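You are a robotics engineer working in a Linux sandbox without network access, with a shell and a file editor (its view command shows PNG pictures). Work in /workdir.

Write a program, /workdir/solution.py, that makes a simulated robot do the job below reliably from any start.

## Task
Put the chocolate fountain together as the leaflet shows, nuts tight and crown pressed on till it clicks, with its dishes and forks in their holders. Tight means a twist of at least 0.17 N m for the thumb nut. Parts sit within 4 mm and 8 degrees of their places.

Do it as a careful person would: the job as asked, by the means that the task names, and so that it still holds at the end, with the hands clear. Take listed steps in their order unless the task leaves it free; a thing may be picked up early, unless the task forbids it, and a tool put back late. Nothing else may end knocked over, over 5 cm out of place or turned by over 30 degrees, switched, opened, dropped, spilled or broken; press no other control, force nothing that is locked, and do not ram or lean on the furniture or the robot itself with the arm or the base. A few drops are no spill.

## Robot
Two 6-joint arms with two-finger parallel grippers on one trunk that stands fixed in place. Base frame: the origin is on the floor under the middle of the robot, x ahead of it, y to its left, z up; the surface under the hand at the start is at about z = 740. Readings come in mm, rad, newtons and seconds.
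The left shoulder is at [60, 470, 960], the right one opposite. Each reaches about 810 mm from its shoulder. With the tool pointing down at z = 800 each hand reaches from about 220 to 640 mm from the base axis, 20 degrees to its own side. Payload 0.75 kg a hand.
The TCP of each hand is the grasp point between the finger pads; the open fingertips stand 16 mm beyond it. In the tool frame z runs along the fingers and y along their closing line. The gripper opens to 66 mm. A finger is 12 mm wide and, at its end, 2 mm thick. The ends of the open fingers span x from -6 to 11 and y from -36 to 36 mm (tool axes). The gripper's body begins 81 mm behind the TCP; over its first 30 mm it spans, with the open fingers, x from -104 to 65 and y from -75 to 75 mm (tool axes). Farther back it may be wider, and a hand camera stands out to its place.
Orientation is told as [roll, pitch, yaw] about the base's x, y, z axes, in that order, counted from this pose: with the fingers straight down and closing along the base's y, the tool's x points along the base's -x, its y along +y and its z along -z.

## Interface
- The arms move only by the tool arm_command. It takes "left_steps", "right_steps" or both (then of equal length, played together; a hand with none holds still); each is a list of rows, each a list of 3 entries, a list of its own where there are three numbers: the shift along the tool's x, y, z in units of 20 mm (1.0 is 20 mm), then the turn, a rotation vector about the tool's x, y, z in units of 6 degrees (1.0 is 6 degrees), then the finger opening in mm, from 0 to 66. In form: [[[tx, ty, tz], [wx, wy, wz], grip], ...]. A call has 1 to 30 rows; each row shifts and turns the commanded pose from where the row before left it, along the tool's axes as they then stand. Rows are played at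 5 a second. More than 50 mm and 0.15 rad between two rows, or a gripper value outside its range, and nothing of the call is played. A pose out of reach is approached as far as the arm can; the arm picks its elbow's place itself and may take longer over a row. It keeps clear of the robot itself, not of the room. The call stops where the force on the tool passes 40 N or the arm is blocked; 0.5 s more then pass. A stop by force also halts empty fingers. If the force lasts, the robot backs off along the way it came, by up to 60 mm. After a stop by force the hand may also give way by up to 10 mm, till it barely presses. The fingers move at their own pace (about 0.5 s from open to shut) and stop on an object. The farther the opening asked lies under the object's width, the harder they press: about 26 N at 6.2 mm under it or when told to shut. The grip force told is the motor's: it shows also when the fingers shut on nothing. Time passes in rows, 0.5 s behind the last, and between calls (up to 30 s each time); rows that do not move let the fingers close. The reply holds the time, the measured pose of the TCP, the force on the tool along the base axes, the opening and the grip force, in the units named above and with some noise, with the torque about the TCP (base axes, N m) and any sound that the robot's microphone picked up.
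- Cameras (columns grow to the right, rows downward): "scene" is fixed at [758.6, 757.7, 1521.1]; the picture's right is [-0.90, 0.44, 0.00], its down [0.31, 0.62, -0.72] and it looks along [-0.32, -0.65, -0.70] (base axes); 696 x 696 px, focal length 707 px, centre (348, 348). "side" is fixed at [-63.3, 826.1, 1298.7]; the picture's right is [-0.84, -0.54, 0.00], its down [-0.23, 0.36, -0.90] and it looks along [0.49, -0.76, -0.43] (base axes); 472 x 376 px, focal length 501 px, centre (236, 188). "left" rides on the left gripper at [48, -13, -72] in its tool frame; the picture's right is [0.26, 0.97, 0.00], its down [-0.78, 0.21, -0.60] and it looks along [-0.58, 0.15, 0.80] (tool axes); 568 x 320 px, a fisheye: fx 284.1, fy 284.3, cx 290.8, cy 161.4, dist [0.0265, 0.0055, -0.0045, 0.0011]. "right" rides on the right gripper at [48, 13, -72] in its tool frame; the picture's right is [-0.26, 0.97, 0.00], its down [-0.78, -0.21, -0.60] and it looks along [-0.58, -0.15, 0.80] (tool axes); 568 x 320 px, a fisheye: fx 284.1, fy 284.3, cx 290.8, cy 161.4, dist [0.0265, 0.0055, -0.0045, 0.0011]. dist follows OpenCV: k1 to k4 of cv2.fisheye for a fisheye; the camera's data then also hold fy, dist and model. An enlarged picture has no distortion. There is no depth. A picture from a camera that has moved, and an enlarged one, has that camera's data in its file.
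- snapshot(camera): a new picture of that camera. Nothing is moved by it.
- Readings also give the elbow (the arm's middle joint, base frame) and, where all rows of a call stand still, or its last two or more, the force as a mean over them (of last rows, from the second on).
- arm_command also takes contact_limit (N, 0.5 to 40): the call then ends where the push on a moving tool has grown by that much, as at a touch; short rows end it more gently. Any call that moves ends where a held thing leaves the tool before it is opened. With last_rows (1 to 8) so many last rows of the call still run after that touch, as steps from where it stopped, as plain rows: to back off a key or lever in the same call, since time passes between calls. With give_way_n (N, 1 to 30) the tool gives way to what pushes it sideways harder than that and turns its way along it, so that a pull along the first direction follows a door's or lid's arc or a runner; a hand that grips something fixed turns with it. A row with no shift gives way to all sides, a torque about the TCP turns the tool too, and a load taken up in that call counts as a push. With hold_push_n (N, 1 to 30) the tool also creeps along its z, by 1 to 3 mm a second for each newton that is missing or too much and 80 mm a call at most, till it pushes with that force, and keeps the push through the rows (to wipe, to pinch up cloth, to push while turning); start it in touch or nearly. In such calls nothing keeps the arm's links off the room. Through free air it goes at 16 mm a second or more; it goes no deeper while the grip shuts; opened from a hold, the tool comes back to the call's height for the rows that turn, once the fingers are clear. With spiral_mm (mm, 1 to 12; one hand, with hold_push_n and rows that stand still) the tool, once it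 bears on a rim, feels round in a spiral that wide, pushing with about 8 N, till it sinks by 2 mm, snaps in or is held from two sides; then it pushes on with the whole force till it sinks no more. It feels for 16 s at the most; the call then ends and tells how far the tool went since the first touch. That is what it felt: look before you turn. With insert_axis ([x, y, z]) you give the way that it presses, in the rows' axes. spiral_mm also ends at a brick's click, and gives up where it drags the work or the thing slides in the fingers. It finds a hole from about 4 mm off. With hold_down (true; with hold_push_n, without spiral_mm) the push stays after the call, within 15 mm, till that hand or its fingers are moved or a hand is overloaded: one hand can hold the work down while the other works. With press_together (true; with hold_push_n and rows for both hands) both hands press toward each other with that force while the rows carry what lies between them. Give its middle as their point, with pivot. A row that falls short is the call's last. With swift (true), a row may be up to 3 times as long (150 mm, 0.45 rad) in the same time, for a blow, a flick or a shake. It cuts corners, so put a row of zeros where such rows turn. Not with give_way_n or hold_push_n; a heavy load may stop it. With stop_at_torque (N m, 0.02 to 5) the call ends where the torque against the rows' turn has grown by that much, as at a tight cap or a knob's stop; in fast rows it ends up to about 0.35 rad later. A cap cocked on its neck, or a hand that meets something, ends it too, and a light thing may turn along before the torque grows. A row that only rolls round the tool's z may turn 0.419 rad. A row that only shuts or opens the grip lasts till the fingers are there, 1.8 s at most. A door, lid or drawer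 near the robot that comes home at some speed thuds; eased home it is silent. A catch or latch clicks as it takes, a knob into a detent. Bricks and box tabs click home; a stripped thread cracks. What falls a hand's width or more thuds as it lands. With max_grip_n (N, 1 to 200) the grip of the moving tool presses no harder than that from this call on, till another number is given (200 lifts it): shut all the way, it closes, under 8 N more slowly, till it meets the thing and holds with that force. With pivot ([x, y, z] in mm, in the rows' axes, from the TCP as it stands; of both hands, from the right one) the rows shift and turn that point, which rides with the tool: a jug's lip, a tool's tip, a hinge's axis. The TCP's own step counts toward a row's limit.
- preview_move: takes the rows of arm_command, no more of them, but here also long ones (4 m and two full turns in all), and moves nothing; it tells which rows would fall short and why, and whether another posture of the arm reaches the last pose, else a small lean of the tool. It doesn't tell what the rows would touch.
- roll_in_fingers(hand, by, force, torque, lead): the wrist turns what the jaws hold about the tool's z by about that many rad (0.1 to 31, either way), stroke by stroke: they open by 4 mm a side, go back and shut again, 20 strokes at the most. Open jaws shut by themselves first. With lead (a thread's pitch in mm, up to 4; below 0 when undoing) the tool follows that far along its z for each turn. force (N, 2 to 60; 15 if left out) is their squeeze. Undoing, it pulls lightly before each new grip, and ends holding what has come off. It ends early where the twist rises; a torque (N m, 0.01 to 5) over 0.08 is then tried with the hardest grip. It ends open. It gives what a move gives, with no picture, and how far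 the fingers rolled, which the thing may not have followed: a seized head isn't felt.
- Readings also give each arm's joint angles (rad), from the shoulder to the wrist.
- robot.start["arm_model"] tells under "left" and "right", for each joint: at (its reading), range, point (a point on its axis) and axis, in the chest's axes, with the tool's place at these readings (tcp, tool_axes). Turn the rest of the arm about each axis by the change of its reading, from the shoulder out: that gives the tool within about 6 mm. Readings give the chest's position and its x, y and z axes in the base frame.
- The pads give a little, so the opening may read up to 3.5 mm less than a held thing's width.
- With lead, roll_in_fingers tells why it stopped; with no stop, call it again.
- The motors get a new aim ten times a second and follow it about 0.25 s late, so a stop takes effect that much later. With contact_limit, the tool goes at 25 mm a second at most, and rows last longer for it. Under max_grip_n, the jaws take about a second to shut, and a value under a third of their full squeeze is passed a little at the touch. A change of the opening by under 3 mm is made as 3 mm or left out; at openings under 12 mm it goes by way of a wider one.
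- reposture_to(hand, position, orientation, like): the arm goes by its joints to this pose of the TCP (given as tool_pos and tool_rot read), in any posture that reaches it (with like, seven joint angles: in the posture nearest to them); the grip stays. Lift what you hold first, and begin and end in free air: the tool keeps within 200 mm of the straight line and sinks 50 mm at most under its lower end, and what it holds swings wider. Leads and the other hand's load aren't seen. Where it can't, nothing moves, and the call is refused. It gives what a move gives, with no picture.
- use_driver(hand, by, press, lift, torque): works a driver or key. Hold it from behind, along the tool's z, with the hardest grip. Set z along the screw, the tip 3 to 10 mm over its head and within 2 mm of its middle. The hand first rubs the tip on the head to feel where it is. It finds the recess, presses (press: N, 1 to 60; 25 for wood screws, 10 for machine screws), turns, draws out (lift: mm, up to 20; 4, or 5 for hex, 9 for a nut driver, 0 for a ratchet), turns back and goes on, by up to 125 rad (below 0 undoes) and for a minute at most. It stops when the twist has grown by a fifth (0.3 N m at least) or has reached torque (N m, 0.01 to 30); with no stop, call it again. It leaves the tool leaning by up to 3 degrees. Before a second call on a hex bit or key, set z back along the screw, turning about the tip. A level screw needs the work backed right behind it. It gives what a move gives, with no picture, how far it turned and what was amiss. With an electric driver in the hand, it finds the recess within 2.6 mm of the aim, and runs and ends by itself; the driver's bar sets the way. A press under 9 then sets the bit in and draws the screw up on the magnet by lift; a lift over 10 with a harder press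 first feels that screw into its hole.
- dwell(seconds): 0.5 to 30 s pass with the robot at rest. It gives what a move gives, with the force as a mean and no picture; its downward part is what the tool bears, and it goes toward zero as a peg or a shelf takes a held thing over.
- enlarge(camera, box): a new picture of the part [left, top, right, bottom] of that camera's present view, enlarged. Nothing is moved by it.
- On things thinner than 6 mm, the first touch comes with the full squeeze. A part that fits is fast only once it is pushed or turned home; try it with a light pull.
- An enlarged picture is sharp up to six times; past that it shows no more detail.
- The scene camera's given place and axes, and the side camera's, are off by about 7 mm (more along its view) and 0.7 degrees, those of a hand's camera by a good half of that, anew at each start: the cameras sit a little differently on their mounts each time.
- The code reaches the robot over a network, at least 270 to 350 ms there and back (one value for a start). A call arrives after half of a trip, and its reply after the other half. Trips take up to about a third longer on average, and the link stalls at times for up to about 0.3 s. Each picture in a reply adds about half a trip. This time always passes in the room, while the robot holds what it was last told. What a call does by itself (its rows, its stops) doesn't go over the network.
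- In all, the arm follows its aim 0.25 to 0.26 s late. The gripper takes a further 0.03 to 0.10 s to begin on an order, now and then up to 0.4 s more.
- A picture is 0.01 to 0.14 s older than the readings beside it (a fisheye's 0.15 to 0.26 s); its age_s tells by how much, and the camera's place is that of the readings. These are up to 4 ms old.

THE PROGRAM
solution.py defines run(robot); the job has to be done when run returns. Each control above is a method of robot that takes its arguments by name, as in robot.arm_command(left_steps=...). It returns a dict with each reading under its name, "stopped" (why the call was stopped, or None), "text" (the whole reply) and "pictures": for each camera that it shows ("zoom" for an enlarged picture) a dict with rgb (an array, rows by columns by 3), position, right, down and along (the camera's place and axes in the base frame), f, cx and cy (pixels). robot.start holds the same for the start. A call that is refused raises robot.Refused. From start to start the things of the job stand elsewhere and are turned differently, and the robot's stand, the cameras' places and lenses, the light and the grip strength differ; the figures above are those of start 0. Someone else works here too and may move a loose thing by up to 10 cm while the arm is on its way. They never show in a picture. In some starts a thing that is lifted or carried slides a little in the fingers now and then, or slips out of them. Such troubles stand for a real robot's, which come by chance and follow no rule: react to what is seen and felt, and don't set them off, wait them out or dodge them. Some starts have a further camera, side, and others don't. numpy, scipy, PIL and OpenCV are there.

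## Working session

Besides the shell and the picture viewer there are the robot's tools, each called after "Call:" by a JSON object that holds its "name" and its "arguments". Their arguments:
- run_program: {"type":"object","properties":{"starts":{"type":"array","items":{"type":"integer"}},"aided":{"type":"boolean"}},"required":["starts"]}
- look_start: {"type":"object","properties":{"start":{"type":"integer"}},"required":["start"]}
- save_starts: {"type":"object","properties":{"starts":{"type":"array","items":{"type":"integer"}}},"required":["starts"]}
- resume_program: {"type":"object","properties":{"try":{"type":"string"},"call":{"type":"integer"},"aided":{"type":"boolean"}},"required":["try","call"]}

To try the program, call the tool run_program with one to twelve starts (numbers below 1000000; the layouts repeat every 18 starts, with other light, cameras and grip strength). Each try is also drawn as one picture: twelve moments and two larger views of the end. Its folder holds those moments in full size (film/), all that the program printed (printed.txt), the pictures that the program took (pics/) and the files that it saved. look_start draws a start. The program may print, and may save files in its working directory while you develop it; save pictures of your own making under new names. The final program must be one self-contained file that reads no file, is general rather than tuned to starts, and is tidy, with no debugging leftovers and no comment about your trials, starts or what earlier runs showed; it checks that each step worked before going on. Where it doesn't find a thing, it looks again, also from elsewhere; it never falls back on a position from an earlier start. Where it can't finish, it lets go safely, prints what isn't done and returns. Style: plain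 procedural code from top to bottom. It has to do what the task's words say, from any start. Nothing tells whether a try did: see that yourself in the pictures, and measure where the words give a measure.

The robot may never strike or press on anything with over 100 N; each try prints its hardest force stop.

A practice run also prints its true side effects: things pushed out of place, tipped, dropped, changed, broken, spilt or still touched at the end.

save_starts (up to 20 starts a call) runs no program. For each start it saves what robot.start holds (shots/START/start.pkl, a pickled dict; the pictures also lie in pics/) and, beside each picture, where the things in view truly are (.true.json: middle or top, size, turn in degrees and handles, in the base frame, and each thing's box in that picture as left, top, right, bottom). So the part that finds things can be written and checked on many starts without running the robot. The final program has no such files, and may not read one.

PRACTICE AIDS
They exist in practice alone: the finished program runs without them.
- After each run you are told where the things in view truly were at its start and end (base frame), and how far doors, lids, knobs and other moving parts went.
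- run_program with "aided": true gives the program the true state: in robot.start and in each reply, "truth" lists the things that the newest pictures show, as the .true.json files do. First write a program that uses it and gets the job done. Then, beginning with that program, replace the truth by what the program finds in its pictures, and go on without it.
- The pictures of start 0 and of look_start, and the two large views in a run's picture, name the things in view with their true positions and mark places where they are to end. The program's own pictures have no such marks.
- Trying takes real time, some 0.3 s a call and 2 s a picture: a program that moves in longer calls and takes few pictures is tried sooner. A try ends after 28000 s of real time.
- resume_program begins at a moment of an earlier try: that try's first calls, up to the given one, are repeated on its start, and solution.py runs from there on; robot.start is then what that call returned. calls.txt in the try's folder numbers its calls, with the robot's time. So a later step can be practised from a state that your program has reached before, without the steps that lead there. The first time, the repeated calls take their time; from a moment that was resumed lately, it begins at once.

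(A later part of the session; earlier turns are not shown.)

```bash
cd /workdir && cat src/45_room.py src/50_moves.py
```

```text
# ---------------------------------------------------------------- room to move in

things = []
SCENERY = np.array([block(0, -100, 0, -20, 0, (194, 489)), block(0, -100, -MAT_THICKNESS, 150, 0, (405, 1500)),
                    block(0, -20, 330, 330, -320, (112, 220)), block(0, -100, 900, 0, -900, (900, 150))])


def surface_points(pieces, step=9):
    points = []
    for corners in pieces:
        for a, b, c in corners[ConvexHull(corners).simplices]:
            n = int(max(norm(b - a), norm(c - a), norm(c - b)) / step * 2) + 1
            points += [a + (b - a) * i / n + (c - a) * j / n for i in range(n + 1) for j in range(n + 1 - i)]
    points = np.vstack(list(pieces) + [points])
    return np.vstack(list(pieces) + [points[np.unique(np.round(points / step), axis=0, return_index=True)[1]]])


FINGER_POINTS = surface_points(finger_pieces(1e-3), 6)
BODY_POINTS = {hand: surface_points(body_pieces(hand), 13) for hand in HANDS}


def hand_points(hand, opening):
    return np.vstack([FINGER_POINTS + np.sign(FINGER_POINTS[:, 1:2]) * EY * opening / 2, BODY_POINTS[hand]])


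def thing_points(thing):
    """Points on the outside of a thing, in its own frame."""
    a = np.arange(20)[:, None] * np.pi / 10
    around = np.hstack([np.cos(a), np.sin(a)])
    return np.vstack([np.column_stack([around * r + np.sign(around) * (hx, hy) + (x, y), z + 0 * a])
                      for x, y, hx, hy, r, _, z0, z1, _ in SHAPES[thing["name"]]["bulk"]
                      for z in np.linspace(z0, z1, int((z1 - z0) / 25) + 2)])


def bulk_of(thing, pose=None):
    pose = thing["pose"] if pose is None else pose
    bulk = SHAPES[thing["name"]]["bulk"].copy()
    if lean_of(pose) > 15 * RAD:
        return np.array([block(r + hy, p[2] - r - hy, p[2] + r, *p[:2]) for x, y, _, hy, r, _, z0, z1, _ in bulk
                         for p in carry(pose, [(x, y, z) for z in np.linspace(z0, z1, int((z1 - z0) / 10) + 2)])])
    middles = carry(pose, np.column_stack([bulk[:, :2], bulk[:, 7]]))
    bulk[:, :2], bulk[:, 8] = middles[:, :2], yaw_of(pose)
    bulk[:, 6:8] += middles[:, 2:] - bulk[:, 7:8]
    return bulk


def arm_line(hand, q):
    """Points along the upper arm and the forearm."""
    points = carry(stand_of(hand), links(hand, q)[0][1:4])
    return np.vstack([np.linspace(points[0], points[1], 6)[2:], np.linspace(points[1], points[2], 9)[1:]])


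def obstacles(hand, skip=(), other_arm=True):
    """The blocks that a hand has to keep clear of."""
    blocks = [SCENERY] + [bulk_of(t) for t in things if not any(t is s for s in list(skip) + [arms[hand]["holds"]])]
    if other_arm:
        other = OTHER[hand]
        balls = [(p, 55) for p in arm_line(other, arms[other]["q"])]
        balls += [(carry(tool_pose(other), p), r) for p, r in (((0, 0, -25), 55), ((0, -40, -96), 55), ((0, 40, -96), 55),
                                                               ((-85, 0, -118), 50), ((50, 0, -82), 30), ((-10, 0, -160), 55))]
        blocks.append([block(r, p[2] - r, p[2] + r, *p[:2]) for p, r in balls])
    return np.vstack(blocks)


def distances(P, blocks):
    """From each point to each block; below zero inside."""
    x, y, hx, hy, r, hollow, z0, z1, yaw = blocks.T
    dx, dy, z = P[:, :1] - x, P[:, 1:2] - y, P[:, 2:]
    u, v = np.abs(dx * np.cos(yaw) + dy * np.sin(yaw)) - hx, np.abs(dy * np.cos(yaw) - dx * np.sin(yaw)) - hy
    d = np.hypot(np.maximum(u, 0), np.maximum(v, 0)) + np.minimum(np.maximum(u, v), 0)
    side, up = np.maximum(d - r, hollow - d), np.maximum(z - z1, z0 - z)
    return np.hypot(np.maximum(side, 0), np.maximum(up, 0)) + np.minimum(np.maximum(side, up), 0)


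def gap(P, blocks, most=60):
    """The least distance between some points and some blocks, up to most."""
    middle = (P.min(0) + P.max(0)) / 2
    near = distances(middle[None], blocks)[0] < norm(P - middle, axis=1).max() + most
    return min(most, distances(P, blocks[near]).min()) if near.any() else most


def clearance(hand, q, points, blocks):
    """How far the arm, with some points that ride on its tool, is from the blocks."""
    return min(gap(carry(true_pose(hand, q), points), blocks), gap(arm_line(hand, q), blocks, 100) - 40)


def leg(hand, a, b, level):
    """Joint angles from a to b: straight through the joints, or so that a held thing only turns about the vertical."""
    count = int(np.max(np.abs(b - a) * [20, 20, 15, 8, 9, 8])) + 1
    path = np.linspace(a, b, count + 1)
    if not level:
        return path[1:]
    A, B = links(hand, a)[2], links(hand, b)[2]
    heading = yaw_of(B @ inverse(A))
    for angle in (heading, heading - np.sign(heading) * 2 * np.pi):
        count = max(count, int(abs(angle) * 9) + 1)
        path, tipped = np.linspace(a, b, count + 1), turned(B, -EZ * angle)
        for q, t in zip(path, np.linspace(0, 1, count + 1)):
            q[3:] = wrist_angles(q, turn(EZ * angle * t) @ blend(A, tipped, t)[:3, :3])
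        if path[:, 4].min() > 0.2 and np.abs(path[:, 3:]).max() < 2.95 and np.abs(np.diff(path, axis=0)).max() < 0.5:
            return path[1:]
    return None


def drawn_back(hand, q, up, back):
    """The same attitude with the wrist raised and drawn toward the shoulder."""
    M = links(hand, q)[2]
    wrist = M[:3, 3] - M[:3, 2] * HAND_LENGTH - SHOULDER[hand]
    height = min(wrist[2] + up, 400)
    out = np.clip(norm(wrist[:2]) - back, 200, np.sqrt(580 ** 2 - height ** 2))
    return motor_angles(hand, shifted(M, np.append(unit(wrist[:2]) * out, height) - wrist))


def route(hand, start, goal, points, blocks, level):
    """A path of joint angles that keeps clear of the blocks, or None."""
    ends = [(true_pose(hand, q)[:3, 3], clearance(hand, q, points, blocks) - 3) for q in (start, goal)]
    known = {}

    def free(q):
        p = true_pose(hand, q)[:3, 3]
        return clearance(hand, q, points, blocks) > min([28] + [room + 0.15 * norm(p - end) for end, room in ends])

    def clear_leg(a, b):
        key = a.tobytes() + b.tobytes()
        if key not in known:
            path = leg(hand, a, b, level)
            known[key] = path if path is not None and all(free(q) for q in path[::-1]) else None
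        return known[key]

    def ways_out(q):
        detours = [drawn_back(hand, q, up, back) for up in (0, 70, 150, 260) for back in (0, 90, 200) if up or back]
        return [q] + [d for d in detours if within_range(d) > -0.05]

    def length(stops):
        return sum(norm((b - a) * [2, 2, 1.5, 0.5, 0.7, 0.4]) for a, b in zip(stops, stops[1:]))

    for stops in sorted(([start, a, b, goal] for a in ways_out(start) for b in ways_out(goal)), key=length):
        legs = [(a, b) for a, b in zip(stops, stops[1:]) if a is not b]
        if all(clear_leg(*pair) is not None for pair in legs[:1] + legs[:0:-1]):
            return np.vstack([clear_leg(*pair) for pair in legs])
    return None


# ---------------------------------------------------------------- moving

class Trouble(Exception):
    """A step did not work out."""


link = {}
PARKED = {hand: np.array([0.25 * SIDE[hand], -0.45, 1.85, 0, 1.5, 0]) for hand in HANDS}


def read(reply):
    for hand, arm in arms.items():
        roll, pitch, yaw = reply[hand + "_tool_rot"]
        arm["q"] = motor_angles(hand, frame(reply[hand + "_tool_pos"], turn(EZ * yaw) @ turn(EY * pitch) @ turn(EX * roll) @ DOWN))
        arm["width"] = reply[hand + "_width"]
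        if arm["holds"] is not None:
            arm["holds"]["pose"] = tool_pose(hand) @ arm["holds"]["in hand"]
    link["reply"] = reply
    return reply


def reposture(hand, q):
    """Go by the joints to an aim that is then known exactly."""
    M = links(hand, q)[2]
    angles = Rotation.from_matrix(M[:3, :3] @ DOWN).as_euler("xyz")
    read(link["robot"].reposture_to(hand=hand, position=M[:3, 3].tolist(), orientation=angles.tolist()))
    arms[hand]["aim"] = q


def stopped_row(reply):
    number = re.search(r"row (\d+)", reply["stopped"])
    return int(number.group(1)) if number else 30


def send(hand, aims, grips=None, may_stop=False, **options):
    """Play a row for each aim, given as motor angles; rows that are too long are split."""
    arm = arms[hand]
    grips = np.broadcast_to(arm["grip"] if grips is None else np.clip(grips, 0, 66), len(aims))
    rows, here = [], links(hand, arm["aim"])[2]
    for q, grip in zip(aims, grips):
        goal, start = links(hand, q)[2], here
        step = inverse(start) @ goal
        count = int(max(norm(step[:3, 3]) / 49, norm(turn_of(step[:3, :3])) / 0.147)) + 1
        for k in range(count):
            there = blend(start, goal, (k + 1) / count)
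            step, here = inverse(here) @ there, there
            rows.append([(step[:3, 3] / 20).tolist(), (turn_of(step[:3, :3]) / (6 * RAD)).tolist(), float(grip)])
    arm["aim"], arm["grip"] = np.array(aims[-1]), grips[-1]
    for k in range(0, len(rows), 30):
        reply = read(link["robot"].arm_command(**{hand + "_steps": rows[k:k + 30]}, **options))
        if reply["stopped"]:
            arm["aim"], arm["grip"] = arm["q"], rows[min(k + stopped_row(reply), len(rows)) - 1][2]
            if not may_stop:
                raise Trouble("the %s arm was %s" % (hand, reply["stopped"]))
            break
    return reply


def lag(hand, q, way):
    """How far the aim must lead each joint against sag and friction when it turns one way (1), the other (-1) or rests."""
    arm = arms[hand]
    load = np.ones(6)
    load[1] = 0.1 + 0.9 * gravity_torques(hand, q)[1] / 8
    return (arm["sag"] + way * arm["rub"]) * load


def follow(hand, path, grip=None, free=True, **options):
    """Make the joints pass through a path and rest at its end. A free move also teaches their sag and friction."""
    arm = arms[hand]
    ways = np.clip(np.diff(np.vstack([arm["q"], path]), axis=0) / [0.0006, 0.0012, 0.0015, 0.002, 0.002, 0.002], -1, 1)
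    aims = [q + lag(hand, q, way) for q, way in zip(path, ways)]
    grips = grip if np.ndim(grip) == 0 else list(grip) + [grip[-1]] * 2
    reply = send(hand, aims + [aims[-1], path[-1] + lag(hand, path[-1], 0)], grips, **options)
    miss = np.clip(path[-1] - arm["q"], -0.012, 0.012)
    if free:
        moving = np.abs(ways[-1]) > 0.99
        arm["sag"] += miss * np.where(moving, 0.4, [0.4, 0, 0.3, 0.4, 0.4, 0.4])
        arm["rub"][1:3] = np.maximum(arm["rub"] + 0.4 * miss * ways[-1] * moving, 0.003)[1:3]
    return reply


def miss_of(hand, M, point):
    """How far a point that rides on the tool is from where it would be with the tool at M, and by what angle."""
    here = tool_pose(hand)
    return carry(here, point) - carry(M, point), norm(turn_of(here[:3, :3] @ M[:3, :3].T))


def settle(hand, M, slack=0.7, point=TIP, tries=5):
    """Correct the arm's trailing until the tool is at a pose."""
    q = angles_for(hand, M)
    for _ in range(tries):
        off, angle = miss_of(hand, M, point)
        if norm(off * [1, 1, 0.6]) < slack and angle < slack * 0.6 * RAD:
            break
        follow(hand, [q])


def straight(hand, M, step=12.0, start=None):
    """The joint angles along a straight line of the tool, slowing at its end."""
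    start = tool_pose(hand) if start is None else start
    count = int(max(norm(M[:3, 3] - start[:3, 3]), 200 * norm(turn_of(M[:3, :3] @ start[:3, :3].T))) / step) + 1
    return [angles_for(hand, blend(start, M, t)) for t in list((np.arange(count) + 0.7) / count) + [1]]


def glide(hand, M, step=12.0, grip=None, free=True):
    return follow(hand, straight(hand, M, step), grip, free)


def riding_points(hand, opening=None):
    arm = arms[hand]
    points = hand_points(hand, arm["width"] if opening is None else opening)
    return points if arm["holds"] is None else np.vstack([points, carry(arm["holds"]["in hand"], thing_points(arm["holds"]))])


def travel(hand, q, grip=None):
    """Go to some joint angles on a free route, with a held thing kept level."""
    arm = arms[hand]
    points = riding_points(hand, max(arm["width"], grip or 0))
    path = route(hand, arm["q"], q, points, obstacles(hand), arm["holds"] is not None)
    if path is None and norm(arms[OTHER[hand]]["q"] - PARKED[OTHER[hand]]) > 0.2 and arms[OTHER[hand]]["holds"] is None:
        travel(OTHER[hand], PARKED[OTHER[hand]])
        return travel(hand, q, grip)
    if path is None:
        raise Trouble("there is no free way for the %s arm" % hand)
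    path = np.vstack([arm["q"], path])
    eased = [0.7 * path[0] + 0.3 * path[1]] + list(path[1:-1]) + [0.3 * path[-2] + 0.7 * path[-1], 0.07 * path[-2] + 0.93 * path[-1], q]
    follow(hand, eased, grip)


def grip_at(hand, opening, force=200):
    """Move only the fingers; gives the width at which they come to rest."""
    send(hand, [arms[hand]["aim"]], opening, max_grip_n=force)
    return arms[hand]["width"]
```

```bash
cd /workdir && cat src/60_seeing.py src/65_finding.py
```

```text
# ---------------------------------------------------------------- looking

cameras = {}
BODY_SHAPES = {hand: make_shape((-15, 0, -125), 130, hulls=[hull(p) for p in body_pieces(hand)]) for hand in HANDS}
LINK_SHAPE = make_shape((0, 0, 150), 200, cones=lathe([(0, -40), (42, -40), (42, 330), (0, 330)]))


def arm_screens(hand, own):
    """The parts of an arm that may be in the way of a camera; for its own camera only the fingers."""
    tool, wide = tool_pose(hand), np.array([1.04, 1.01, 1.0])
    pieces = [hull(np.vstack([p * wide + d for d in np.vstack([np.eye(3), -np.eye(3)]) * (0.5 if own else 2)]))
              for p in finger_pieces(arms[hand]["width"])]
    screens = [(make_shape((0, 0, -35), 100, hulls=pieces), tool)]
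    if not own:
        points = carry(stand_of(hand), links(hand, arms[hand]["q"])[0][1:4])
        screens += [(LINK_SHAPE, frame(a, turn(swing(EZ, b - a)))) for a, b in zip(points, points[1:])]
        screens.append((BODY_SHAPES[hand], tool))
    return screens


def thing_screens(*skip):
    return [(SHAPES[t["name"]], t["pose"]) for t in things if not any(t is s for s in skip)]


def lens_of(name):
    """A camera's whole view as it stands now, without a new picture."""
    pose = tool_pose(name) @ mount_of(name) if name in HANDS else cameras[name]["pose"]
    return dict(cameras[name], pose=pose, name=name, screens=[s for hand in HANDS for s in arm_screens(hand, hand == name)])


def look(name, points=None):
    """A new picture of a camera, enlarged to hold some points; None if they are out of its view."""
    lens = lens_of(name)
    if points is None:
        picture = link["robot"].snapshot(camera=name)["pictures"][name]
    else:
        size = np.array(lens["rgb"].shape[1::-1])
        ahead = unit(points - lens["pose"][:3, 3]) @ lens["pose"][:3, 2] > 0.55
        uv = project(lens, points[ahead])
        if not in_picture(lens, uv).any():
            return None
        low, high = np.clip(uv.min(0) - 6, 0, size), np.clip(uv.max(0) + 6, 0, size)
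        box = np.round(np.append(low, high)).astype(int).tolist()
        picture = link["robot"].enlarge(camera=name, box=box)["pictures"]["zoom"]
    return dict(make_view(picture), pose=lens["pose"], name=name, screens=lens["screens"])


def around(p, r):
    return np.asarray(p, float) + r * np.vstack([np.eye(3), -np.eye(3), unit(np.array(np.meshgrid(*[(-1, 1)] * 3)).reshape(3, -1).T)])


def extent(thing, margin, pose=None):
    P = carry(thing["pose"] if pose is None else pose, thing_points(thing))
    return np.vstack([P + d for d in around((0, 0, 0), margin)[:6]])


def fixed_parts(skip=None):
    return [(SHAPES[t["name"]], t["pose"]) for t in things if t.get("landmark") and t is not skip]


def loose_screens():
    return [(SHAPES[t["name"]], t["pose"]) for t in things if not t.get("landmark")]


def find_camera(view, doubt):
    """Correct a view's pose from the fountain's fixed parts in it; doubt (mm) is how far off they may appear."""
    eye, axes, parts = view["pose"][:3, 3], view["pose"][:3, :3], fixed_parts()
    far = norm(eye - SHAPES["base"]["middle"])
    starts = [np.eye(4)]
    if doubt > 4:
        step = max(doubt / 12, 2) / far
        moves = move_grid(*[(as_turn(axes[:, k]), doubt / far, step) for k in (0, 1)], (as_turn(axes[:, 2]), doubt / 400, 1.5 * RAD))
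        scores = vote(view, *parts[0], moves, eye, step * far, loose_screens())
        starts = [nudged(np.eye(4), move, eye) for move in best_moves(moves, scores, 3, 8, far)]
    reaches = [r for r in (8, 6, 4, 3, 2, 1.2, 0.8) if r <= max(doubt, 2)]
    fits = [fit(parts, start, [view], [doubt] * 3 + [doubt / 300] * 3, reaches=reaches, screens=loose_screens(), prior=np.eye(4)) for start in starts]
    best = max(fits, key=lambda f: f["found"])
    if best["found"] < 0.4 or best["count"] < 40:
        return None
    view["pose"] = inverse(best["pose"]) @ view["pose"]
    view["screens"] = [(shape, inverse(best["pose"]) @ pose) for shape, pose in view["screens"]]
    return best


def calibrate_mount(hand):
    """Find where a hand's camera sits from the outlines of the open fingers."""
    arm, shape = arms[hand], fingers_shape(arms[hand]["width"])
    view = dict(look(hand, carry(tool_pose(hand), around((3, 0, 0), 50))), pose=arm["mount"], screens=[])
    fine, tried = move_grid(*[(as_shift(e), 3, 1.5) for e in np.eye(3)]), []
    for coarse in move_grid(*[(as_shift(e), 12, 6) for e in np.eye(3)]):
        scores = vote(view, shape, frame(coarse[:3]), fine, TIP, 1.5)
        tried.append((scores.max(), coarse[:3] + fine[scores.argmax(), :3]))
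    fits = [fit([(shape, np.eye(4))], frame(shift), [view], [5] * 3 + [0.6 * RAD] * 3, about=arm["mount"][:3, 3],
                reaches=(2, 1.5, 1, 0.6, 0.4, 0.3), prior=np.eye(4)) for _, shift in sorted(tried, key=lambda t: -t[0])[:4]]
    best = max(fits, key=lambda f: f["found"])
    if best["found"] > 0.75:
        arm["mount"] = inverse(best["pose"]) @ arm["mount"]
    return best["found"] > 0.75


def red_spot(view):
    """The middle of the motor housing, taken as the largest red patch."""
    rgb = cv2.GaussianBlur(view["rgb"], (0, 0), 1.5).astype(float)
    red = (rgb[..., 0] > 1.7 * rgb[..., 1:].max(2)) & (rgb[..., 0] > 45)
    count, _, stats, middles = cv2.connectedComponentsWithStats(red.astype(np.uint8))
    if count < 2:
        return None
    k = 1 + stats[1:, 4].argmax()
    p = at_height(view, middles[k], 52)
    return p if stats[k, 4] > 8000 * px_per_mm(view, p) ** 2 else None


def move_origin(M):
    """Make the pose M the origin of the frame that everything is told in."""
    for arm in arms.values():
        arm["stand"] = inverse(M) @ arm["stand"]
    for camera in cameras.values():
        camera["pose"] = inverse(M) @ camera["pose"]


def find_base(name):
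    """Put the origin under the fountain's base, as one camera shows it."""
    p = red_spot(look(name))
    view = None if p is None else look(name, around(p, 230))
    if view is None:
        return False
    moves, tried = move_grid((as_shift(EX), 32, 4), (as_shift(EY), 32, 4), (as_turn(EZ), 3 * RAD, 1.5 * RAD)), []
    for yaw in np.arange(-42, 43, 7) * RAD:
        pose = upright(p * [1, 1, 0], yaw)
        scores = vote(view, SHAPES["base"], pose, moves, p, 4)
        tried.append((scores.max(), nudged(pose, moves[scores.argmax()], p)))
    move_origin(max(tried, key=lambda t: t[0])[1])
    return True


def tints(view):
    """Redness, blueness and lightness of each pixel, on a log scale."""
    red, green, blue = np.moveaxis(np.log(cv2.GaussianBlur(view["rgb"], (0, 0), 1.0) + np.float32(4)), 2, 0)
    return np.dstack([red - green, blue - green, green])


def note_mat(view):
    """Keep the mat's colour as a camera shows it round the base."""
    P = move_grid((EX, 170, 10), (EY, 260, 10))
    uv = project(view, P[~hidden_in(view, P, view["screens"] + fixed_parts())])
    cameras[view["name"]].setdefault("mat", np.median(pixels(tints(view), uv[in_picture(view, uv)]), axis=0))


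def calibrate_fixed(name):
    view = look(name, np.vstack([extent(t, 25) for t in things if t.get("landmark")]))
    if view is not None and find_camera(view, 35):
        cameras[name].update(pose=view["pose"], known=True)
        note_mat(view)


def calibrate_hand(hand, doubt):
    """Learn the arm's errors from a look at the fountain's fixed parts; gives the view if that worked."""
    view = look(hand, np.vstack([extent(t, 0) for t in things if t.get("landmark")]))
    best = None if view is None else find_camera(view, doubt)
    if best:
        learn_errors(hand, arms[hand]["q"], view["pose"], SHAPES["base"]["middle"], 0.5 * best["cov"])
        note_mat(view)
    return view if best else None


def gaze(hand, at, heading, tilt, far, roll=0.0):
    """The joint angles that put a point into the free upper part of the hand camera's picture."""
    R = tool_axes(heading, tilt) @ turn(EZ * roll)
    mount = arms[hand]["mount"]
    return angles_for(hand, frame(at - R @ (mount[:3, 3] + far * unit(mount[:3, 2] - 0.33 * mount[:3, 1])), R))


def get_bearings(robot):
    """Find the fountain's base, and from it the true poses of the cameras and the hands."""
    link["robot"] = robot
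    to_mat = frame((0, 0, -740 - MAT_THICKNESS))
    for hand in HANDS:
        arms[hand] = {"stand": to_mat, "errors": np.zeros(len(ERROR_SPREAD)), "cov": np.diag(ERROR_SPREAD ** 2), "grip": 66.0, "holds": None,
                      "sag": np.array([0, -0.026, -0.012, 0, 0, 0]), "rub": np.array([0.003, 0.021, 0.011, 0.003, 0.003, 0.003])}
    read(robot.start)
    for name, picture in robot.start["pictures"].items():
        cameras[name] = make_view(picture)
        cameras[name]["pose"] = to_mat @ cameras[name]["pose"]
        if name in HANDS:
            arms[name]["mount"] = inverse(tool_pose(name)) @ cameras[name]["pose"]
    for hand in HANDS:
        reposture(hand, PARKED[hand])
    things.extend({"name": name, "pose": frame(p), "landmark": True} for name, p in (("base", (0, 0, 0)), ("rack", (145, 0, 0))))
    fixed = [name for name in cameras if name not in HANDS]
    if not any(find_base(name) for name in fixed):
        raise Trouble("the fountain's base is not to be seen")
    for name in fixed:
        calibrate_fixed(name)
    for hand in HANDS:
        side, doubt, mounted = SIDE[hand], 40, False
        for heading, tilt, far, roll in ((-25, 20, 400, 0), (-75, 10, 360, 0), (-40, 35, 380, 70), (-60, 32, 370, -50)):
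            travel(hand, gaze(hand, np.array([0, 30.0 * side, 30]), side * heading * RAD, tilt * RAD, far, side * roll * RAD), 66)
            mounted = mounted or calibrate_mount(hand)
            if mounted and calibrate_hand(hand, doubt):
                doubt = 15
        if doubt > 15:
            raise Trouble("the %s hand's camera does not find the base" % hand)
        travel(hand, PARKED[hand])


# ---------------------------------------------------------------- finding the loose things

LOOSE = {"bowl": 1, "tower": 1, "large tier": 1, "medium tier": 1, "small tier": 1, "dish": 2, "crown": 1, "nut": 2}
TWOFOLD = ("bowl", "tower")
MAT_EDGE = -214


def named(name):
    return [t for t in things if t["name"] == name]


def across(far):
    return [(as_shift(EX), far), (as_shift(EY), far)]


def seek(view, thing, pose, axes, spread, grain=2.0, about=None, tries=3, shape=None):
    """Search for a thing near a pose, along some moves given with their extents, and fit it."""
    shape, screens = shape or SHAPES[thing["name"]], thing_screens(thing)
    about = carry(pose, shape["middle"]) if about is None else about
    moves = move_grid(*[(move, far, grain / (1 if move[:3].any() else shape["size"])) for move, far in axes])
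    scores = vote(view, shape, pose, moves, about, grain, screens)
    starts = [nudged(pose, move, about) for move in best_moves(moves, scores, tries, 1.9 * grain, shape["size"])] or [pose]
    finest = max(0.5, 1.2 / px_per_mm(view, about))
    fits = [fit([(shape, np.eye(4))], start, [view], spread, about=carry(start @ inverse(pose), about), screens=screens, prior=start,
                reaches=np.geomspace(1.5 * grain, finest, 5)) for start in starts]
    return max(fits, key=lambda f: f["found"])


def standing_spread(name):
    return [4, 4, 1.5, 0.6 * RAD, 0.6 * RAD, 4 * RAD if name in TWOFOLD else 1e-4]


def best_yaw(view, thing, pose):
    """Turn a bowl or a tower so that its holes and flange meet the picture's edges."""
    shape = SHAPES[thing["name"]]
    marks = dict(shape, rings=shape["rings"][-2:], sides=shape["sides"][:0])
    moves = move_grid((as_shift(EX), 1, 1), (as_shift(EY), 1, 1))
    turns = [turned(pose, EZ * yaw) for yaw in np.arange(0, 180, 2) * RAD]
    return max(turns, key=lambda M: vote(view, marks, M, moves, M[:3, 3], 1.5, thing_screens(thing), 90).max())


def is_free(name, p):
    """Whether a thing could stand at a point, on the mat or the table beside it."""
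    blocks = np.vstack([bulk_of(t) for t in things])
    blocks[:, 5] = -1e4
    return -250 < p[0] < 174 and abs(p[1]) < 495 and distances(np.array([[p[0], p[1], 3]]), blocks).min() > SHAPES[name]["bulk"][0, 4] - 6


def upright_fits(view, name, centre, radius):
    """Fits of an upright thing at its likeliest places within a radius of a point."""
    shape, screens, places = dict(SHAPES[name], lines=[]), thing_screens(), []
    tile = np.clip(0.08 * norm(view["pose"][:3, 3] - centre), 16, 48) // 4 * 4
    moves = move_grid(*[(*axis, 4) for axis in across(tile)])
    for offset in move_grid((EX, radius - tile, 2 * tile), (EY, radius - tile, 2 * tile)):
        pose = frame((centre + offset) * [1, 1, 0])
        if -245 - tile < pose[0, 3] < 170 + tile and in_picture(view, project(view, carry(pose, shape["middle"])), -20):
            scores = vote(view, shape, pose, moves, pose[:3, 3], 4, screens, 120)
            places += [(scores[k], pose[:3, 3] + moves[k, :3]) for k in scores.argsort()[-4:]]
    kept, thing = [], {"name": name}
    for _, p in sorted(places, key=lambda place: -place[0]):
        if len(kept) < 3 + LOOSE[name] and all(norm(p - other) > 14 for other in kept) and is_free(name, p):
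            kept.append(p)
    fits = [seek(view, thing, frame(p), across(6), standing_spread(name), tries=2, shape=shape) for p in kept]
    if name in TWOFOLD:
        fits = [seek(view, thing, best_yaw(view, thing, f["pose"]), across(2), standing_spread(name), tries=1)
                for f in sorted(fits, key=lambda f: -f["found"])[:2]]
    return fits


def grey_patches(view, skip=None):
    """Masks of the dark grey patches that are about as large as a nut and no part of a known thing."""
    red, blue, light = np.moveaxis(tints(view) - cameras[view["name"]]["mat"], 2, 0)
    grey = ((red > 0.12) & (blue > -0.13) & (light < -0.15) | (light < -1.15)).astype(np.uint8)
    rows, cols = np.nonzero(grey[::3, ::3])
    behind = at_height(view, 3 * np.column_stack([cols, rows]) + 1, -MAT_THICKNESS)
    own = np.zeros_like(grey[::3, ::3])
    own[rows, cols] = (behind[:, 0] > -256) & ~hidden_in(view, behind, view["screens"] + thing_screens(skip))
    grey *= np.kron(own, np.ones((3, 3), np.uint8))[:len(grey), :len(grey[0])]
    size = 2 * int(2.5 * px_per_mm(view, at_height(view, np.array(grey.shape[::-1]) / 2, 0))) + 1
    grey = cv2.morphologyEx(grey, cv2.MORPH_OPEN, cv2.getStructuringElement(cv2.MORPH_ELLIPSE, (size, size)))
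    count, labels, stats, middles = cv2.connectedComponentsWithStats(grey)
    return [labels == k for k in range(1, count) if 150 < stats[k, 4] / px_per_mm(view, at_height(view, middles[k], 0)) ** 2 < 1300]


def overlap(view, patch, points):
    """How well the outline round some points covers a patch, from 0 to 1."""
    inside = cv2.fillConvexPoly(np.zeros(patch.shape, np.uint8), cv2.convexHull(np.round(project(view, points)).astype(np.int32)), 1) > 0
    return np.sum(inside & patch) / np.sum(inside | patch)


def nut_fit(view, nut, patch):
    """The best fit of a nut to a patch: flat, leaning on the mat's edge, or standing on its rim."""
    uv = np.mean(np.nonzero(patch), axis=1)[::-1]
    x, middle = at_height(view, uv, 3)[0], SHAPES["nut"]["middle"]
    floors = [z for z, possible in ((0, x > MAT_EDGE - 8), (-MAT_THICKNESS, x < MAT_EDGE)) if possible]
    ways = [(np.eye(3), z + 7, 1) for z in floors]
    ways += [(turn(EZ * yaw) @ turn(EY * 90 * RAD), z + 12.2, 10) for z in floors for yaw in np.arange(0, 180, 22.5) * RAD]
    ways += [(turn(-EY * lean * RAD), 1, 10) for lean in (25, 40, 55) if abs(x - MAT_EDGE + 9) < 12]
    fits = [seek(view, nut, frame(at_height(view, uv, z) - R @ middle, R), across(2),
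                 [4, 4, 2] + [doubt * RAD] * 3, tries=1) for R, z, doubt in ways]
    for f in fits:
        f["found"] = np.sqrt(f["found"] * overlap(view, patch, carry(f["pose"], thing_points(nut))))
    return max(fits, key=lambda f: f["found"] + 0.04 * (lean_of(f["pose"]) < 10 * RAD))


def missing():
    return [name for name, count in LOOSE.items() if len(named(name)) < count]


def spot(view, centre, radius, least=0.66):
    """Add to the things those missing ones that a view shows clearly near a point."""
    for name in missing():
        if name == "nut":
            fits = [nut_fit(view, {"name": name}, patch) for patch in grey_patches(view)]
        else:
            fits = upright_fits(view, name, centre, radius)
        for best in sorted(fits, key=lambda f: -f["found"]):
            thing = {"name": name, "pose": best["pose"]}
            shown = in_picture(view, project(view, extent(thing, 0))).mean() > 0.7 and best["count"] > 14
            if name in missing() and best["found"] > least and shown and is_free(name, carry(best["pose"], SHAPES[name]["middle"])):
                things.append(thing)


def vantages():
    """Views of the mat's parts with their middles and radii: from the fixed cameras, then from free hands."""
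    corners = np.array([(a, b, 0) for a in (-1, 1) for b in (-1, 1)])
    for name in cameras:
        for x, y, radius in ((-40, 320, 215), (-40, -320, 215), (-150, 0, 170)) if cameras[name].get("known") else ():
            centre = np.array([x, y, 0.0])
            yield look(name, np.vstack([centre + radius * corners + EZ * z for z in (0, 60)])), centre, radius
    for x, y in ((-160, 70), (-150, 330), (40, 350)):
        for hand in HANDS:
            centre = np.array([x, y * SIDE[hand], 0.0])
            out = centre - carry(stand_of(hand), SHOULDER[hand])
            travel(hand, gaze(hand, centre, np.arctan2(out[1], out[0]), np.clip(norm(out[:2]) / 8 - 65, -15, 25) * RAD, 370))
            yield look(hand, around(centre, 170)), centre, 220


def survey():
    """Look about until all loose things are known."""
    seen = []
    for vantage in vantages() if missing() else ():
        if vantage[0] is not None:
            seen.append(vantage)
            spot(*vantage)
        if not missing():
            return
    for vantage in seen:
        spot(*vantage, 0.55)
```

```bash
cd /workdir && cat src/70_grasps.py src/80_handling.py src/85_seating.py; cat dev/lib.py dev/d4.py
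```

```text
# ---------------------------------------------------------------- choosing a grasp

PAD, CORNER = np.array([3.4, 0, 8.0]), np.array([8.04, 0, 15.7])
YAWS = np.arange(24) * 15 * RAD
STAND_OFF = 70


def pinch(tilt, low, aside=0.0):
    """The tool's pose in a thing's frame: the pads on its axis, or aside of it, and the fingertips down to a height."""
    R = tool_axes(0, tilt * RAD)
    return frame(np.append(EY[:2] * aside - (R @ PAD)[:2], low - (R @ CORNER)[2]), R)


def kind(width, opening, grasps):
    return {"width": width, "opening": opening, "grasps": grasps}


KINDS = {
    "bowl": kind(2.7, 26, [pinch(tilt, 22.5, side * 93.7) for tilt in (0, 15, 30) for side in (1, -1)]),
    "tower": kind(26.9, 60, [pinch(tilt, 143) for tilt in (35, 45, 55, 25)]),
    "nut": kind(24.4, 36, [pinch(34, 6.5)]),
    "auger": kind(13, 40, [pinch(tilt, 174) for tilt in (70, 65, 75, 60)]),
    "large tier": kind(45, 66, [pinch(tilt, 23.5) for tilt in (55, 58, 52)]),
    "medium tier": kind(39, 62, [pinch(tilt, 23.5) for tilt in (50, 55, 45)]),
    "small tier": kind(34, 58, [pinch(tilt, 23.5) for tilt in (50, 55, 45)]),
    "crown": kind(35, 62, [pinch(tilt, 15) for tilt in (50, 55, 45)]),
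    "dish": kind(51, 66, [pinch(tilt, 15) for tilt in (0, 15, 30)]),
    "fork": kind(11.7, 36, [pinch(tilt, 130) for tilt in (45, 55, 35, 65)]),
}


def backed(M, by):
    return M @ frame((0, 0, -by))


def awkwardness(hand, poses, opening, blocks, body_blocks):
    """A cost of passing through some tool poses; infinite where a joint or the room runs out."""
    angles = [angles_for(hand, M) for M in poses]
    margin = min(within_range(q) for q in angles)
    if margin < 0:
        return np.inf
    points = hand_points(hand, opening)
    room = min(min(clearance(hand, q, points, blocks), gap(carry(M, BODY_POINTS[hand]), body_blocks)) for q, M in zip(angles, poses))
    if room < 1.5:
        return np.inf
    return 3 * np.exp(-margin / 0.15) + 4 * np.exp(-room / 8) + 0.25 * abs(angles[0][3]) + 0.15 * abs(angles[0][5])


def costs_round(hand, thing, pose, grasp, rise):
    """The cost of a grasp for each turn about a thing's axis, with the way in along the fingers and the way up."""
    own = bulk_of(thing, pose)
    blocks = obstacles(hand, [thing], other_arm=False)
    costs = []
    for yaw in YAWS:
        M = pose @ upright((0, 0, 0), yaw) @ grasp
        poses = [M, backed(M, STAND_OFF / 2), backed(M, STAND_OFF), shifted(M, EZ * rise / 2), shifted(M, EZ * rise)]
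        costs.append(awkwardness(hand, poses, KINDS[thing["name"]]["opening"], blocks, own))
    return np.array(costs)


def plan_carry(hand, thing, goal, rise, descent):
    """The easiest way for a hand to take a thing to a goal: its cost, the grasp and the goal turned to suit."""
    spec, best = KINDS[thing["name"]], (np.inf, None, None)
    for rank, grasp in enumerate(spec["grasps"]):
        take = costs_round(hand, thing, thing["pose"], grasp, rise) + 0.12 * rank
        if take.min() >= best[0]:
            continue
        costs = take[:, None] + costs_round(hand, thing, goal, grasp, descent)
        if thing["name"] in TWOFOLD:
            costs[np.abs(wrap(YAWS[:, None] - YAWS, np.pi)) > 0.01] = np.inf
        i, j = np.unravel_index(costs.argmin(), costs.shape)
        if costs[i, j] < best[0]:
            best = (costs[i, j], upright((0, 0, 0), YAWS[i]) @ grasp, goal @ upright((0, 0, 0), YAWS[j] - YAWS[i]))
    return best


# ---------------------------------------------------------------- taking hold

def forget(thing):
    things[:] = [t for t in things if t is not thing]


def look_closely(hand, thing, doubt):
    """Find a standing thing anew with a hand's camera; one that is no longer there is forgotten."""
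    view, name = look(hand, extent(thing, doubt)), thing["name"]
    axes = across(doubt) + [(as_turn(EZ), 6 * RAD)] * (name in TWOFOLD)
    best = seek(view, thing, thing["pose"], axes, standing_spread(name))
    note("close", thing, view, best)
    if best["found"] < 0.5 or best["count"] < 15:
        forget(thing)
        raise Trouble("the %s is not where it was" % name)
    thing["pose"] = best["pose"]


def grip_spread(tool, slide, pivot):
    """How a held thing may sit between the pads: it slides and pivots in their plane, and hardly moves otherwise."""
    axes = np.kron(np.eye(2), tool[:3, :3])
    return axes @ np.diag(np.array([slide, 0.6, slide, 2 * RAD, pivot, 2 * RAD]) ** 2) @ axes.T


def find_in_hand(hand):
    thing, tool = arms[hand]["holds"], tool_pose(hand)
    view = look(hand, extent(thing, 6))
    axes = [(as_shift(tool[:3, 0]), 4), (as_shift(tool[:3, 2]), 4), (as_turn(tool[:3, 1]), 10 * RAD)]
    if thing["name"] == "bowl":
        axes[:2] = [(as_turn(tool[:3, 0]), 10 * RAD)]
    best = seek(view, thing, thing["pose"], axes, grip_spread(tool, 2, 4 * RAD), about=carry(tool, PAD))
    note("held", thing, view, best)
    thing["pose"], thing["in hand"] = best["pose"], inverse(tool) @ best["pose"]
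    return best


def take(hand, thing, grasp):
    spec = KINDS[thing["name"]]
    travel(hand, angles_for(hand, backed(thing["pose"] @ grasp, STAND_OFF)), spec["opening"])
    look_closely(hand, thing, 12)
    glide(hand, backed(thing["pose"] @ grasp, 22))
    look_closely(hand, thing, 4)
    M = thing["pose"] @ grasp
    glide(hand, backed(M, 8), 6)
    settle(hand, backed(M, 8), 1.2, tries=2)
    glide(hand, M, 4, free=False)
    say('miss', miss_of(hand, M, TIP)[0])
    width = grip_at(hand, 0)
    thing["in hand"] = inverse(tool_pose(hand)) @ thing["pose"]
    arms[hand]["holds"] = thing
    return width


# ---------------------------------------------------------------- seating a held thing

def difference(pose, start, about):
    """The shift of a point and the turn about it that take one pose to another."""
    move = pose @ inverse(start)
    return np.append(carry(move, about) - about, turn_of(move[:3, :3]))


def measure(thing, spot_on, views, spread):
    """Refine a thing's pose against the fountain's fixed parts in each of some views, best at one spot on it."""
    about, shape = carry(thing["pose"], spot_on), SHAPES[thing["name"]]
    weight, pull = np.diag(1 / np.array(spread) ** 2), np.zeros(6)
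    for view in views:
        doubt = 2.5 if view["name"] in HANDS else 0.5
        wobble = [doubt] * 3 + [doubt / 300] * 3
        reaches = np.geomspace(max(doubt, 1.2), max(0.4, 1.5 / px_per_mm(view, about)), 4)
        scene = fit(fixed_parts(thing), np.eye(4), [view], wobble, about, reaches, loose_screens())
        if scene["found"] < 0.4:
            scene.update(pose=np.eye(4), cov=np.diag(wobble) ** 2)
        note_scene(view, scene, thing)
        view["pose"] = inverse(scene["pose"]) @ view["pose"]
        view["screens"] = [(s, inverse(scene["pose"]) @ pose) for s, pose in view["screens"]]
        own = fit([(shape, np.eye(4))], thing["pose"], [view], 1.5 * np.array(spread), about, np.append(3, reaches), thing_screens(thing))
        note("measure", thing, view, own)
        if own["found"] > 0.5 and own["count"] > 15:
            trust = np.linalg.inv(own["cov"] + scene["cov"])
            weight, pull = weight + trust, pull + trust @ difference(own["pose"], thing["pose"], about)
    thing["pose"] = nudged(thing["pose"], np.linalg.solve(weight, pull), about)
    return np.linalg.inv(weight)


def views_of(thing, goal, hands):
    points = np.vstack([extent(thing, 25), extent(thing, 25, goal)])
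    views = [look(name, points) for name in cameras if name in hands or cameras[name].get("known")]
    return [view for view in views if view is not None]


def measure_held(hand, goal, spot_on):
    thing = arms[hand]["holds"]
    cov = measure(thing, spot_on, views_of(thing, goal, [hand]), [2] * 3 + [2 * RAD] * 3)
    thing["in hand"] = inverse(tool_pose(hand)) @ thing["pose"]
    say("MEASURED", ptxt(thing["pose"]), np.sqrt(np.diag(cov))[:3], np.sqrt(np.diag(cov))[3:] / RAD)
    return cov


def tool_for(hand, pose):
    return pose @ inverse(arms[hand]["holds"]["in hand"])


def feel_in(hand, goal, spot_on, rim, play, tries):
    """Try lightly where a held thing slips over an edge that lies rim above its goal, the likeliest place first."""
    thing = arms[hand]["holds"]
    places = move_grid((EX, 3, 0.15), (EY, 3, 0.15))
    apart = norm(places[:, None] - places, axis=2)
    belief = 1 / (1 + norm(places, axis=1) ** 2 / 0.6) ** 2.5
    for _ in range(tries):
        aim = shifted(goal, places[(np.exp(-apart ** 2 / 0.5) @ belief).argmax()])
        settle(hand, tool_for(hand, shifted(aim, EZ * (rim + 2.5))), 0.6, carry(thing["in hand"], spot_on), 3)
        before = thing["pose"].copy()
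        glide(hand, tool_for(hand, shifted(aim, EZ * (rim - 7))), 3, free=False)
        off = carry(thing["pose"], spot_on) - carry(goal, spot_on)
        say("peck aim", (aim - goal)[:2, 3], "hover", carry(before, spot_on) - carry(goal, spot_on), "got", off, ptxt(thing["pose"])[-32:], force(hand))
        if off[2] < rim - 3:
            return True
        belief *= 1 - 0.8 * np.exp(-(norm((places - off)[:, :2], axis=1) / play) ** 4)
    return False


def is_seated(thing, goal, spot_on, slack=1.5):
    off = carry(thing["pose"], spot_on) - carry(goal, spot_on)
    return abs(off[2]) < slack and norm(off[:2]) < 1 + slack and lean_of(thing["pose"]) < 3 * RAD


def seat(hand, goal, spot_on, rim, play):
    """Bring a held thing from above over an edge that fits it with little play, and down to its goal."""
    thing = arms[hand]["holds"]
    for _ in range(4):
        for height in (rim + 7, rim + 4):
            settle(hand, tool_for(hand, shifted(goal, EZ * height)), 1.5, carry(thing["in hand"], spot_on), 2)
            measure_held(hand, goal, spot_on)
        if feel_in(hand, goal, spot_on, rim, play, 5):
            for _ in range(2):
                glide(hand, tool_for(hand, shifted(goal, -EZ * 3)), 4, free=False)
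                measure_held(hand, goal, spot_on)
                if is_seated(thing, goal, spot_on):
                    return
        glide(hand, tool_for(hand, shifted(goal, EZ * (rim + 7))), 4, free=False)
    raise Trouble("the %s does not go home" % thing["name"])


def let_go(hand, wider=16):
    """Open the fingers and draw the hand back along them."""
    thing = arms[hand]["holds"]
    arms[hand]["holds"] = None
    grip_at(hand, KINDS[thing["name"]]["width"] + wider)
    glide(hand, backed(tool_pose(hand), STAND_OFF), 8)
import pickle, time, os, sys, base64
np.set_printoptions(suppress=True, linewidth=200, precision=2)
DEV = {'n': 0, 'calls': 0, 'views': [], 'verbose': False}
def now(): return link['reply']['time_s']
def say(*a): print('[%.0f]' % now(), *a)
def ptxt(M): return '%s lean %s yaw %.2f' % (M[:3, 3], M[:2, 2] / RAD, yaw_of(M) / RAD)
def draw(im, uvs, col=(0, 255, 0)):
    for p in uvs:
        if abs(p[0]) < 5000 and abs(p[1]) < 5000: cv2.circle(im, (int(round(p[0] * 16)), int(round(p[1] * 16))), 12, col, -1, cv2.LINE_AA, 4)
    return im
def snap(view, parts, tag, screens=()):
    im = (255 * (view['rgb'] / 255) ** 0.75).astype(np.uint8)
    for k, (s, M) in enumerate(parts): draw(im, seen_edges(view, s, M, list(screens) + [p for i, p in enumerate(parts) if i != k])[1])
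    DEV['n'] += 1; os.makedirs('ov', exist_ok=True)
    cv2.imwrite('ov/%03d_%s_%s.jpg' % (DEV['n'], view.get('name'), tag.replace(' ', '_')), im[..., ::-1])
_look = look
def look(name, points=None):
    v = _look(name, points)
    if v is not None:
        v['id'] = len(DEV['views'])
        DEV['views'].append({'id': v['id'], 't': now(), 'name': name, 'png': cv2.imencode('.png', v['rgb'])[1], 'view': {k: x for k, x in v.items() if k not in ('rgb', 'soft')},
                             'things': [(t['name'], t['pose'].copy()) for t in things]})
    return v
_find_camera = find_camera
def find_camera(view, doubt):
    b = _find_camera(view, doubt)
    if b and not DEV['verbose']: pass
    elif b: say('cam', view['name'], 'v%d' % view['id'], 'found %.2f n %d' % (b['found'], b['count']), 'shift', carry(b['pose'], [0, 0, 70]) - [0, 0, 70], turn_of(b['pose'][:3, :3]) / RAD)
    else: say('cam', view['name'], 'v%d' % view['id'], 'FAILED')
    snap(view, fixed_parts(), 'cam', loose_screens())
    return b
class Counting:
    def __init__(s, robot): s.r = robot; s.start = robot.start; s.Refused = robot.Refused
    def __getattr__(s, k):
        f = getattr(s.r, k)
        def g(**kw):
            r = f(**kw); DEV['calls'] += 1
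            if 'ound' in r['text'] and ('sound' in r['text'] or 'Sound' in r['text']): print('   SOUND', [l for l in r['text'].split('\n') if 'ound' in l])
            return r
        return g
def checkpoint(tag):
    pickle.dump((arms, things, cameras, DEV['calls'], link['reply']['time_s']), open('cp_%s.pkl' % tag, 'wb')); say('CHECKPOINT', tag, 'call', DEV['calls'])
def restore(robot, path):
    a, t, c, n, _ = pickle.load(open(path, 'rb'))
    arms.update(a); things.extend(t); cameras.update(c); link['robot'] = robot; DEV['calls'] = n
    link['reply'] = {'time_s': _}
NAMES = {'fountain bowl': 'bowl', 'fountain tower': 'tower', 'fountain auger': 'auger', 'large fountain tier': 'large tier', 'medium fountain tier': 'medium tier',
         'small fountain tier': 'small tier', 'sprinkle dish': 'dish', 'dipping fork': 'fork', 'thumb nut': 'nut', 'fountain crown': 'crown'}
def things_from_truth(start):
    import json, glob
    T = {}
    for f in glob.glob('/workdir/shots/%d/pics/*.true.json' % (start % 18)):
        for x in json.load(open(f))['things']: T[x['name'], tuple(x['centre'])] = x
    B = np.array([x['centre'] for x in T.values() if x['name'] == 'fountain base'][0], float); B[2] = 752
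    for x in T.values():
        if x['name'] in NAMES:
            n = NAMES[x['name']]; p = np.array(x['centre']) - B; p[2] = 0
            things.append({'name': n, 'pose': upright(p, (x['yaw'] + 90) * RAD)})
def run(robot):
    try: main(Counting(robot))
    finally: pickle.dump(DEV['views'], open('views.pkl', 'wb'))
def rep(tag, thing, vb):
    view, b = vb
    say(tag, view['name'], 'v%d' % view['id'], 'found %.2f n %d' % (b['found'], b['count']), ptxt(b['pose']), 'sd', np.sqrt(np.diag(b['cov']))[:3], np.sqrt(np.diag(b['cov']))[3:] / RAD)
    snap(view, [(SHAPES[thing['name']], b['pose'])], tag, thing_screens(thing))
def force(h): return np.array(link['reply'][h + '_ft_force'])
def note(tag, thing, view, b): rep(tag + ' ' + thing['name'], thing, (view, b))
def ext(t, cam='scene'):
    v = look(cam, extent(t, 15)); rep('ext', t, (v, fit([(SHAPES[t['name']], np.eye(4))], t['pose'], [v], [3, 3, 3, .05, .05, .05], screens=thing_screens(t))))
def note_scene(view, b, thing):
    c = thing['pose'][:3, 3]
    say('  scene', view['name'], 'found %.2f n %d' % (b['found'], b['count']), carry(b['pose'], c) - c, 'sd', np.sqrt(np.diag(b['cov']))[:3])
    snap(view, [(s, b['pose'] @ M) for s, M in fixed_parts(thing)], 'scene', loose_screens())
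def brief(on=True):
    global note, note_scene
    def note(tag, thing, view, b):
        if tag != 'measure' or b['found'] < .6: say(tag, thing['name'], view['name'], 'o%d %.2f n%d' % (DEV['n'] + 1, b['found'], b['count']), ptxt(b['pose']))
        snap(view, [(SHAPES[thing['name']], b['pose'])], tag, thing_screens(thing))
    def note_scene(view, b, thing): pass
def tq(h): return np.array(link['reply'][h+'_wrist_torque'])
def heading_of(M): return np.arctan2(-M[0,1],M[1,1])
def tru(name):
    return [{k:v for k,v in x.items() if k not in('box','name','size')} for x in link['reply'].get('truth',[]) if name in x['name']]
def main(robot):
    restore(robot,'/workdir/runs/018_start0/cp_nut3.pkl');brief()
    h='left';t=max(named('nut'),key=lambda t:t['pose'][2,3]);sp=np.array([0,0,0.])
    def at(hd): return upright((0,56,78),hd*RAD)@pinch(34,4.5)
    def pr(k):
        M=tool_pose(h);r=link['reply'];tr=[(x['centre'][2],x['yaw']) for x in r.get('truth',[]) if 'nut' in x['name'] and x['centre'][0]>400]
        say(k,'%.1f'%(heading_of(M)/RAD),carry(M,CORNER),arms[h]['width'],r['left_grip_force'],'tz %.2f'%(tq(h)@M[:3,2]),tq(h),(arms[h]['aim']-arms[h]['q'])[3:]*1000,tr,(r['stopped'] or '')[:130])
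    for k in range(10):
        grip_at(h,32)
        a=heading_of(tool_pose(h))/RAD
        follow(h,[angles_for(h,at(x)) for x in np.linspace(a,-70,7)],free=False);settle(h,at(-70),1.2,tries=2)
        grip_at(h,0);pr('  grip')
        follow(h,[angles_for(h,at(x)) for x in np.linspace(-70,-110,15)],free=False,may_stop=True,**({'stop_at_torque':.25} if k<6 else {}));pr(k)
```

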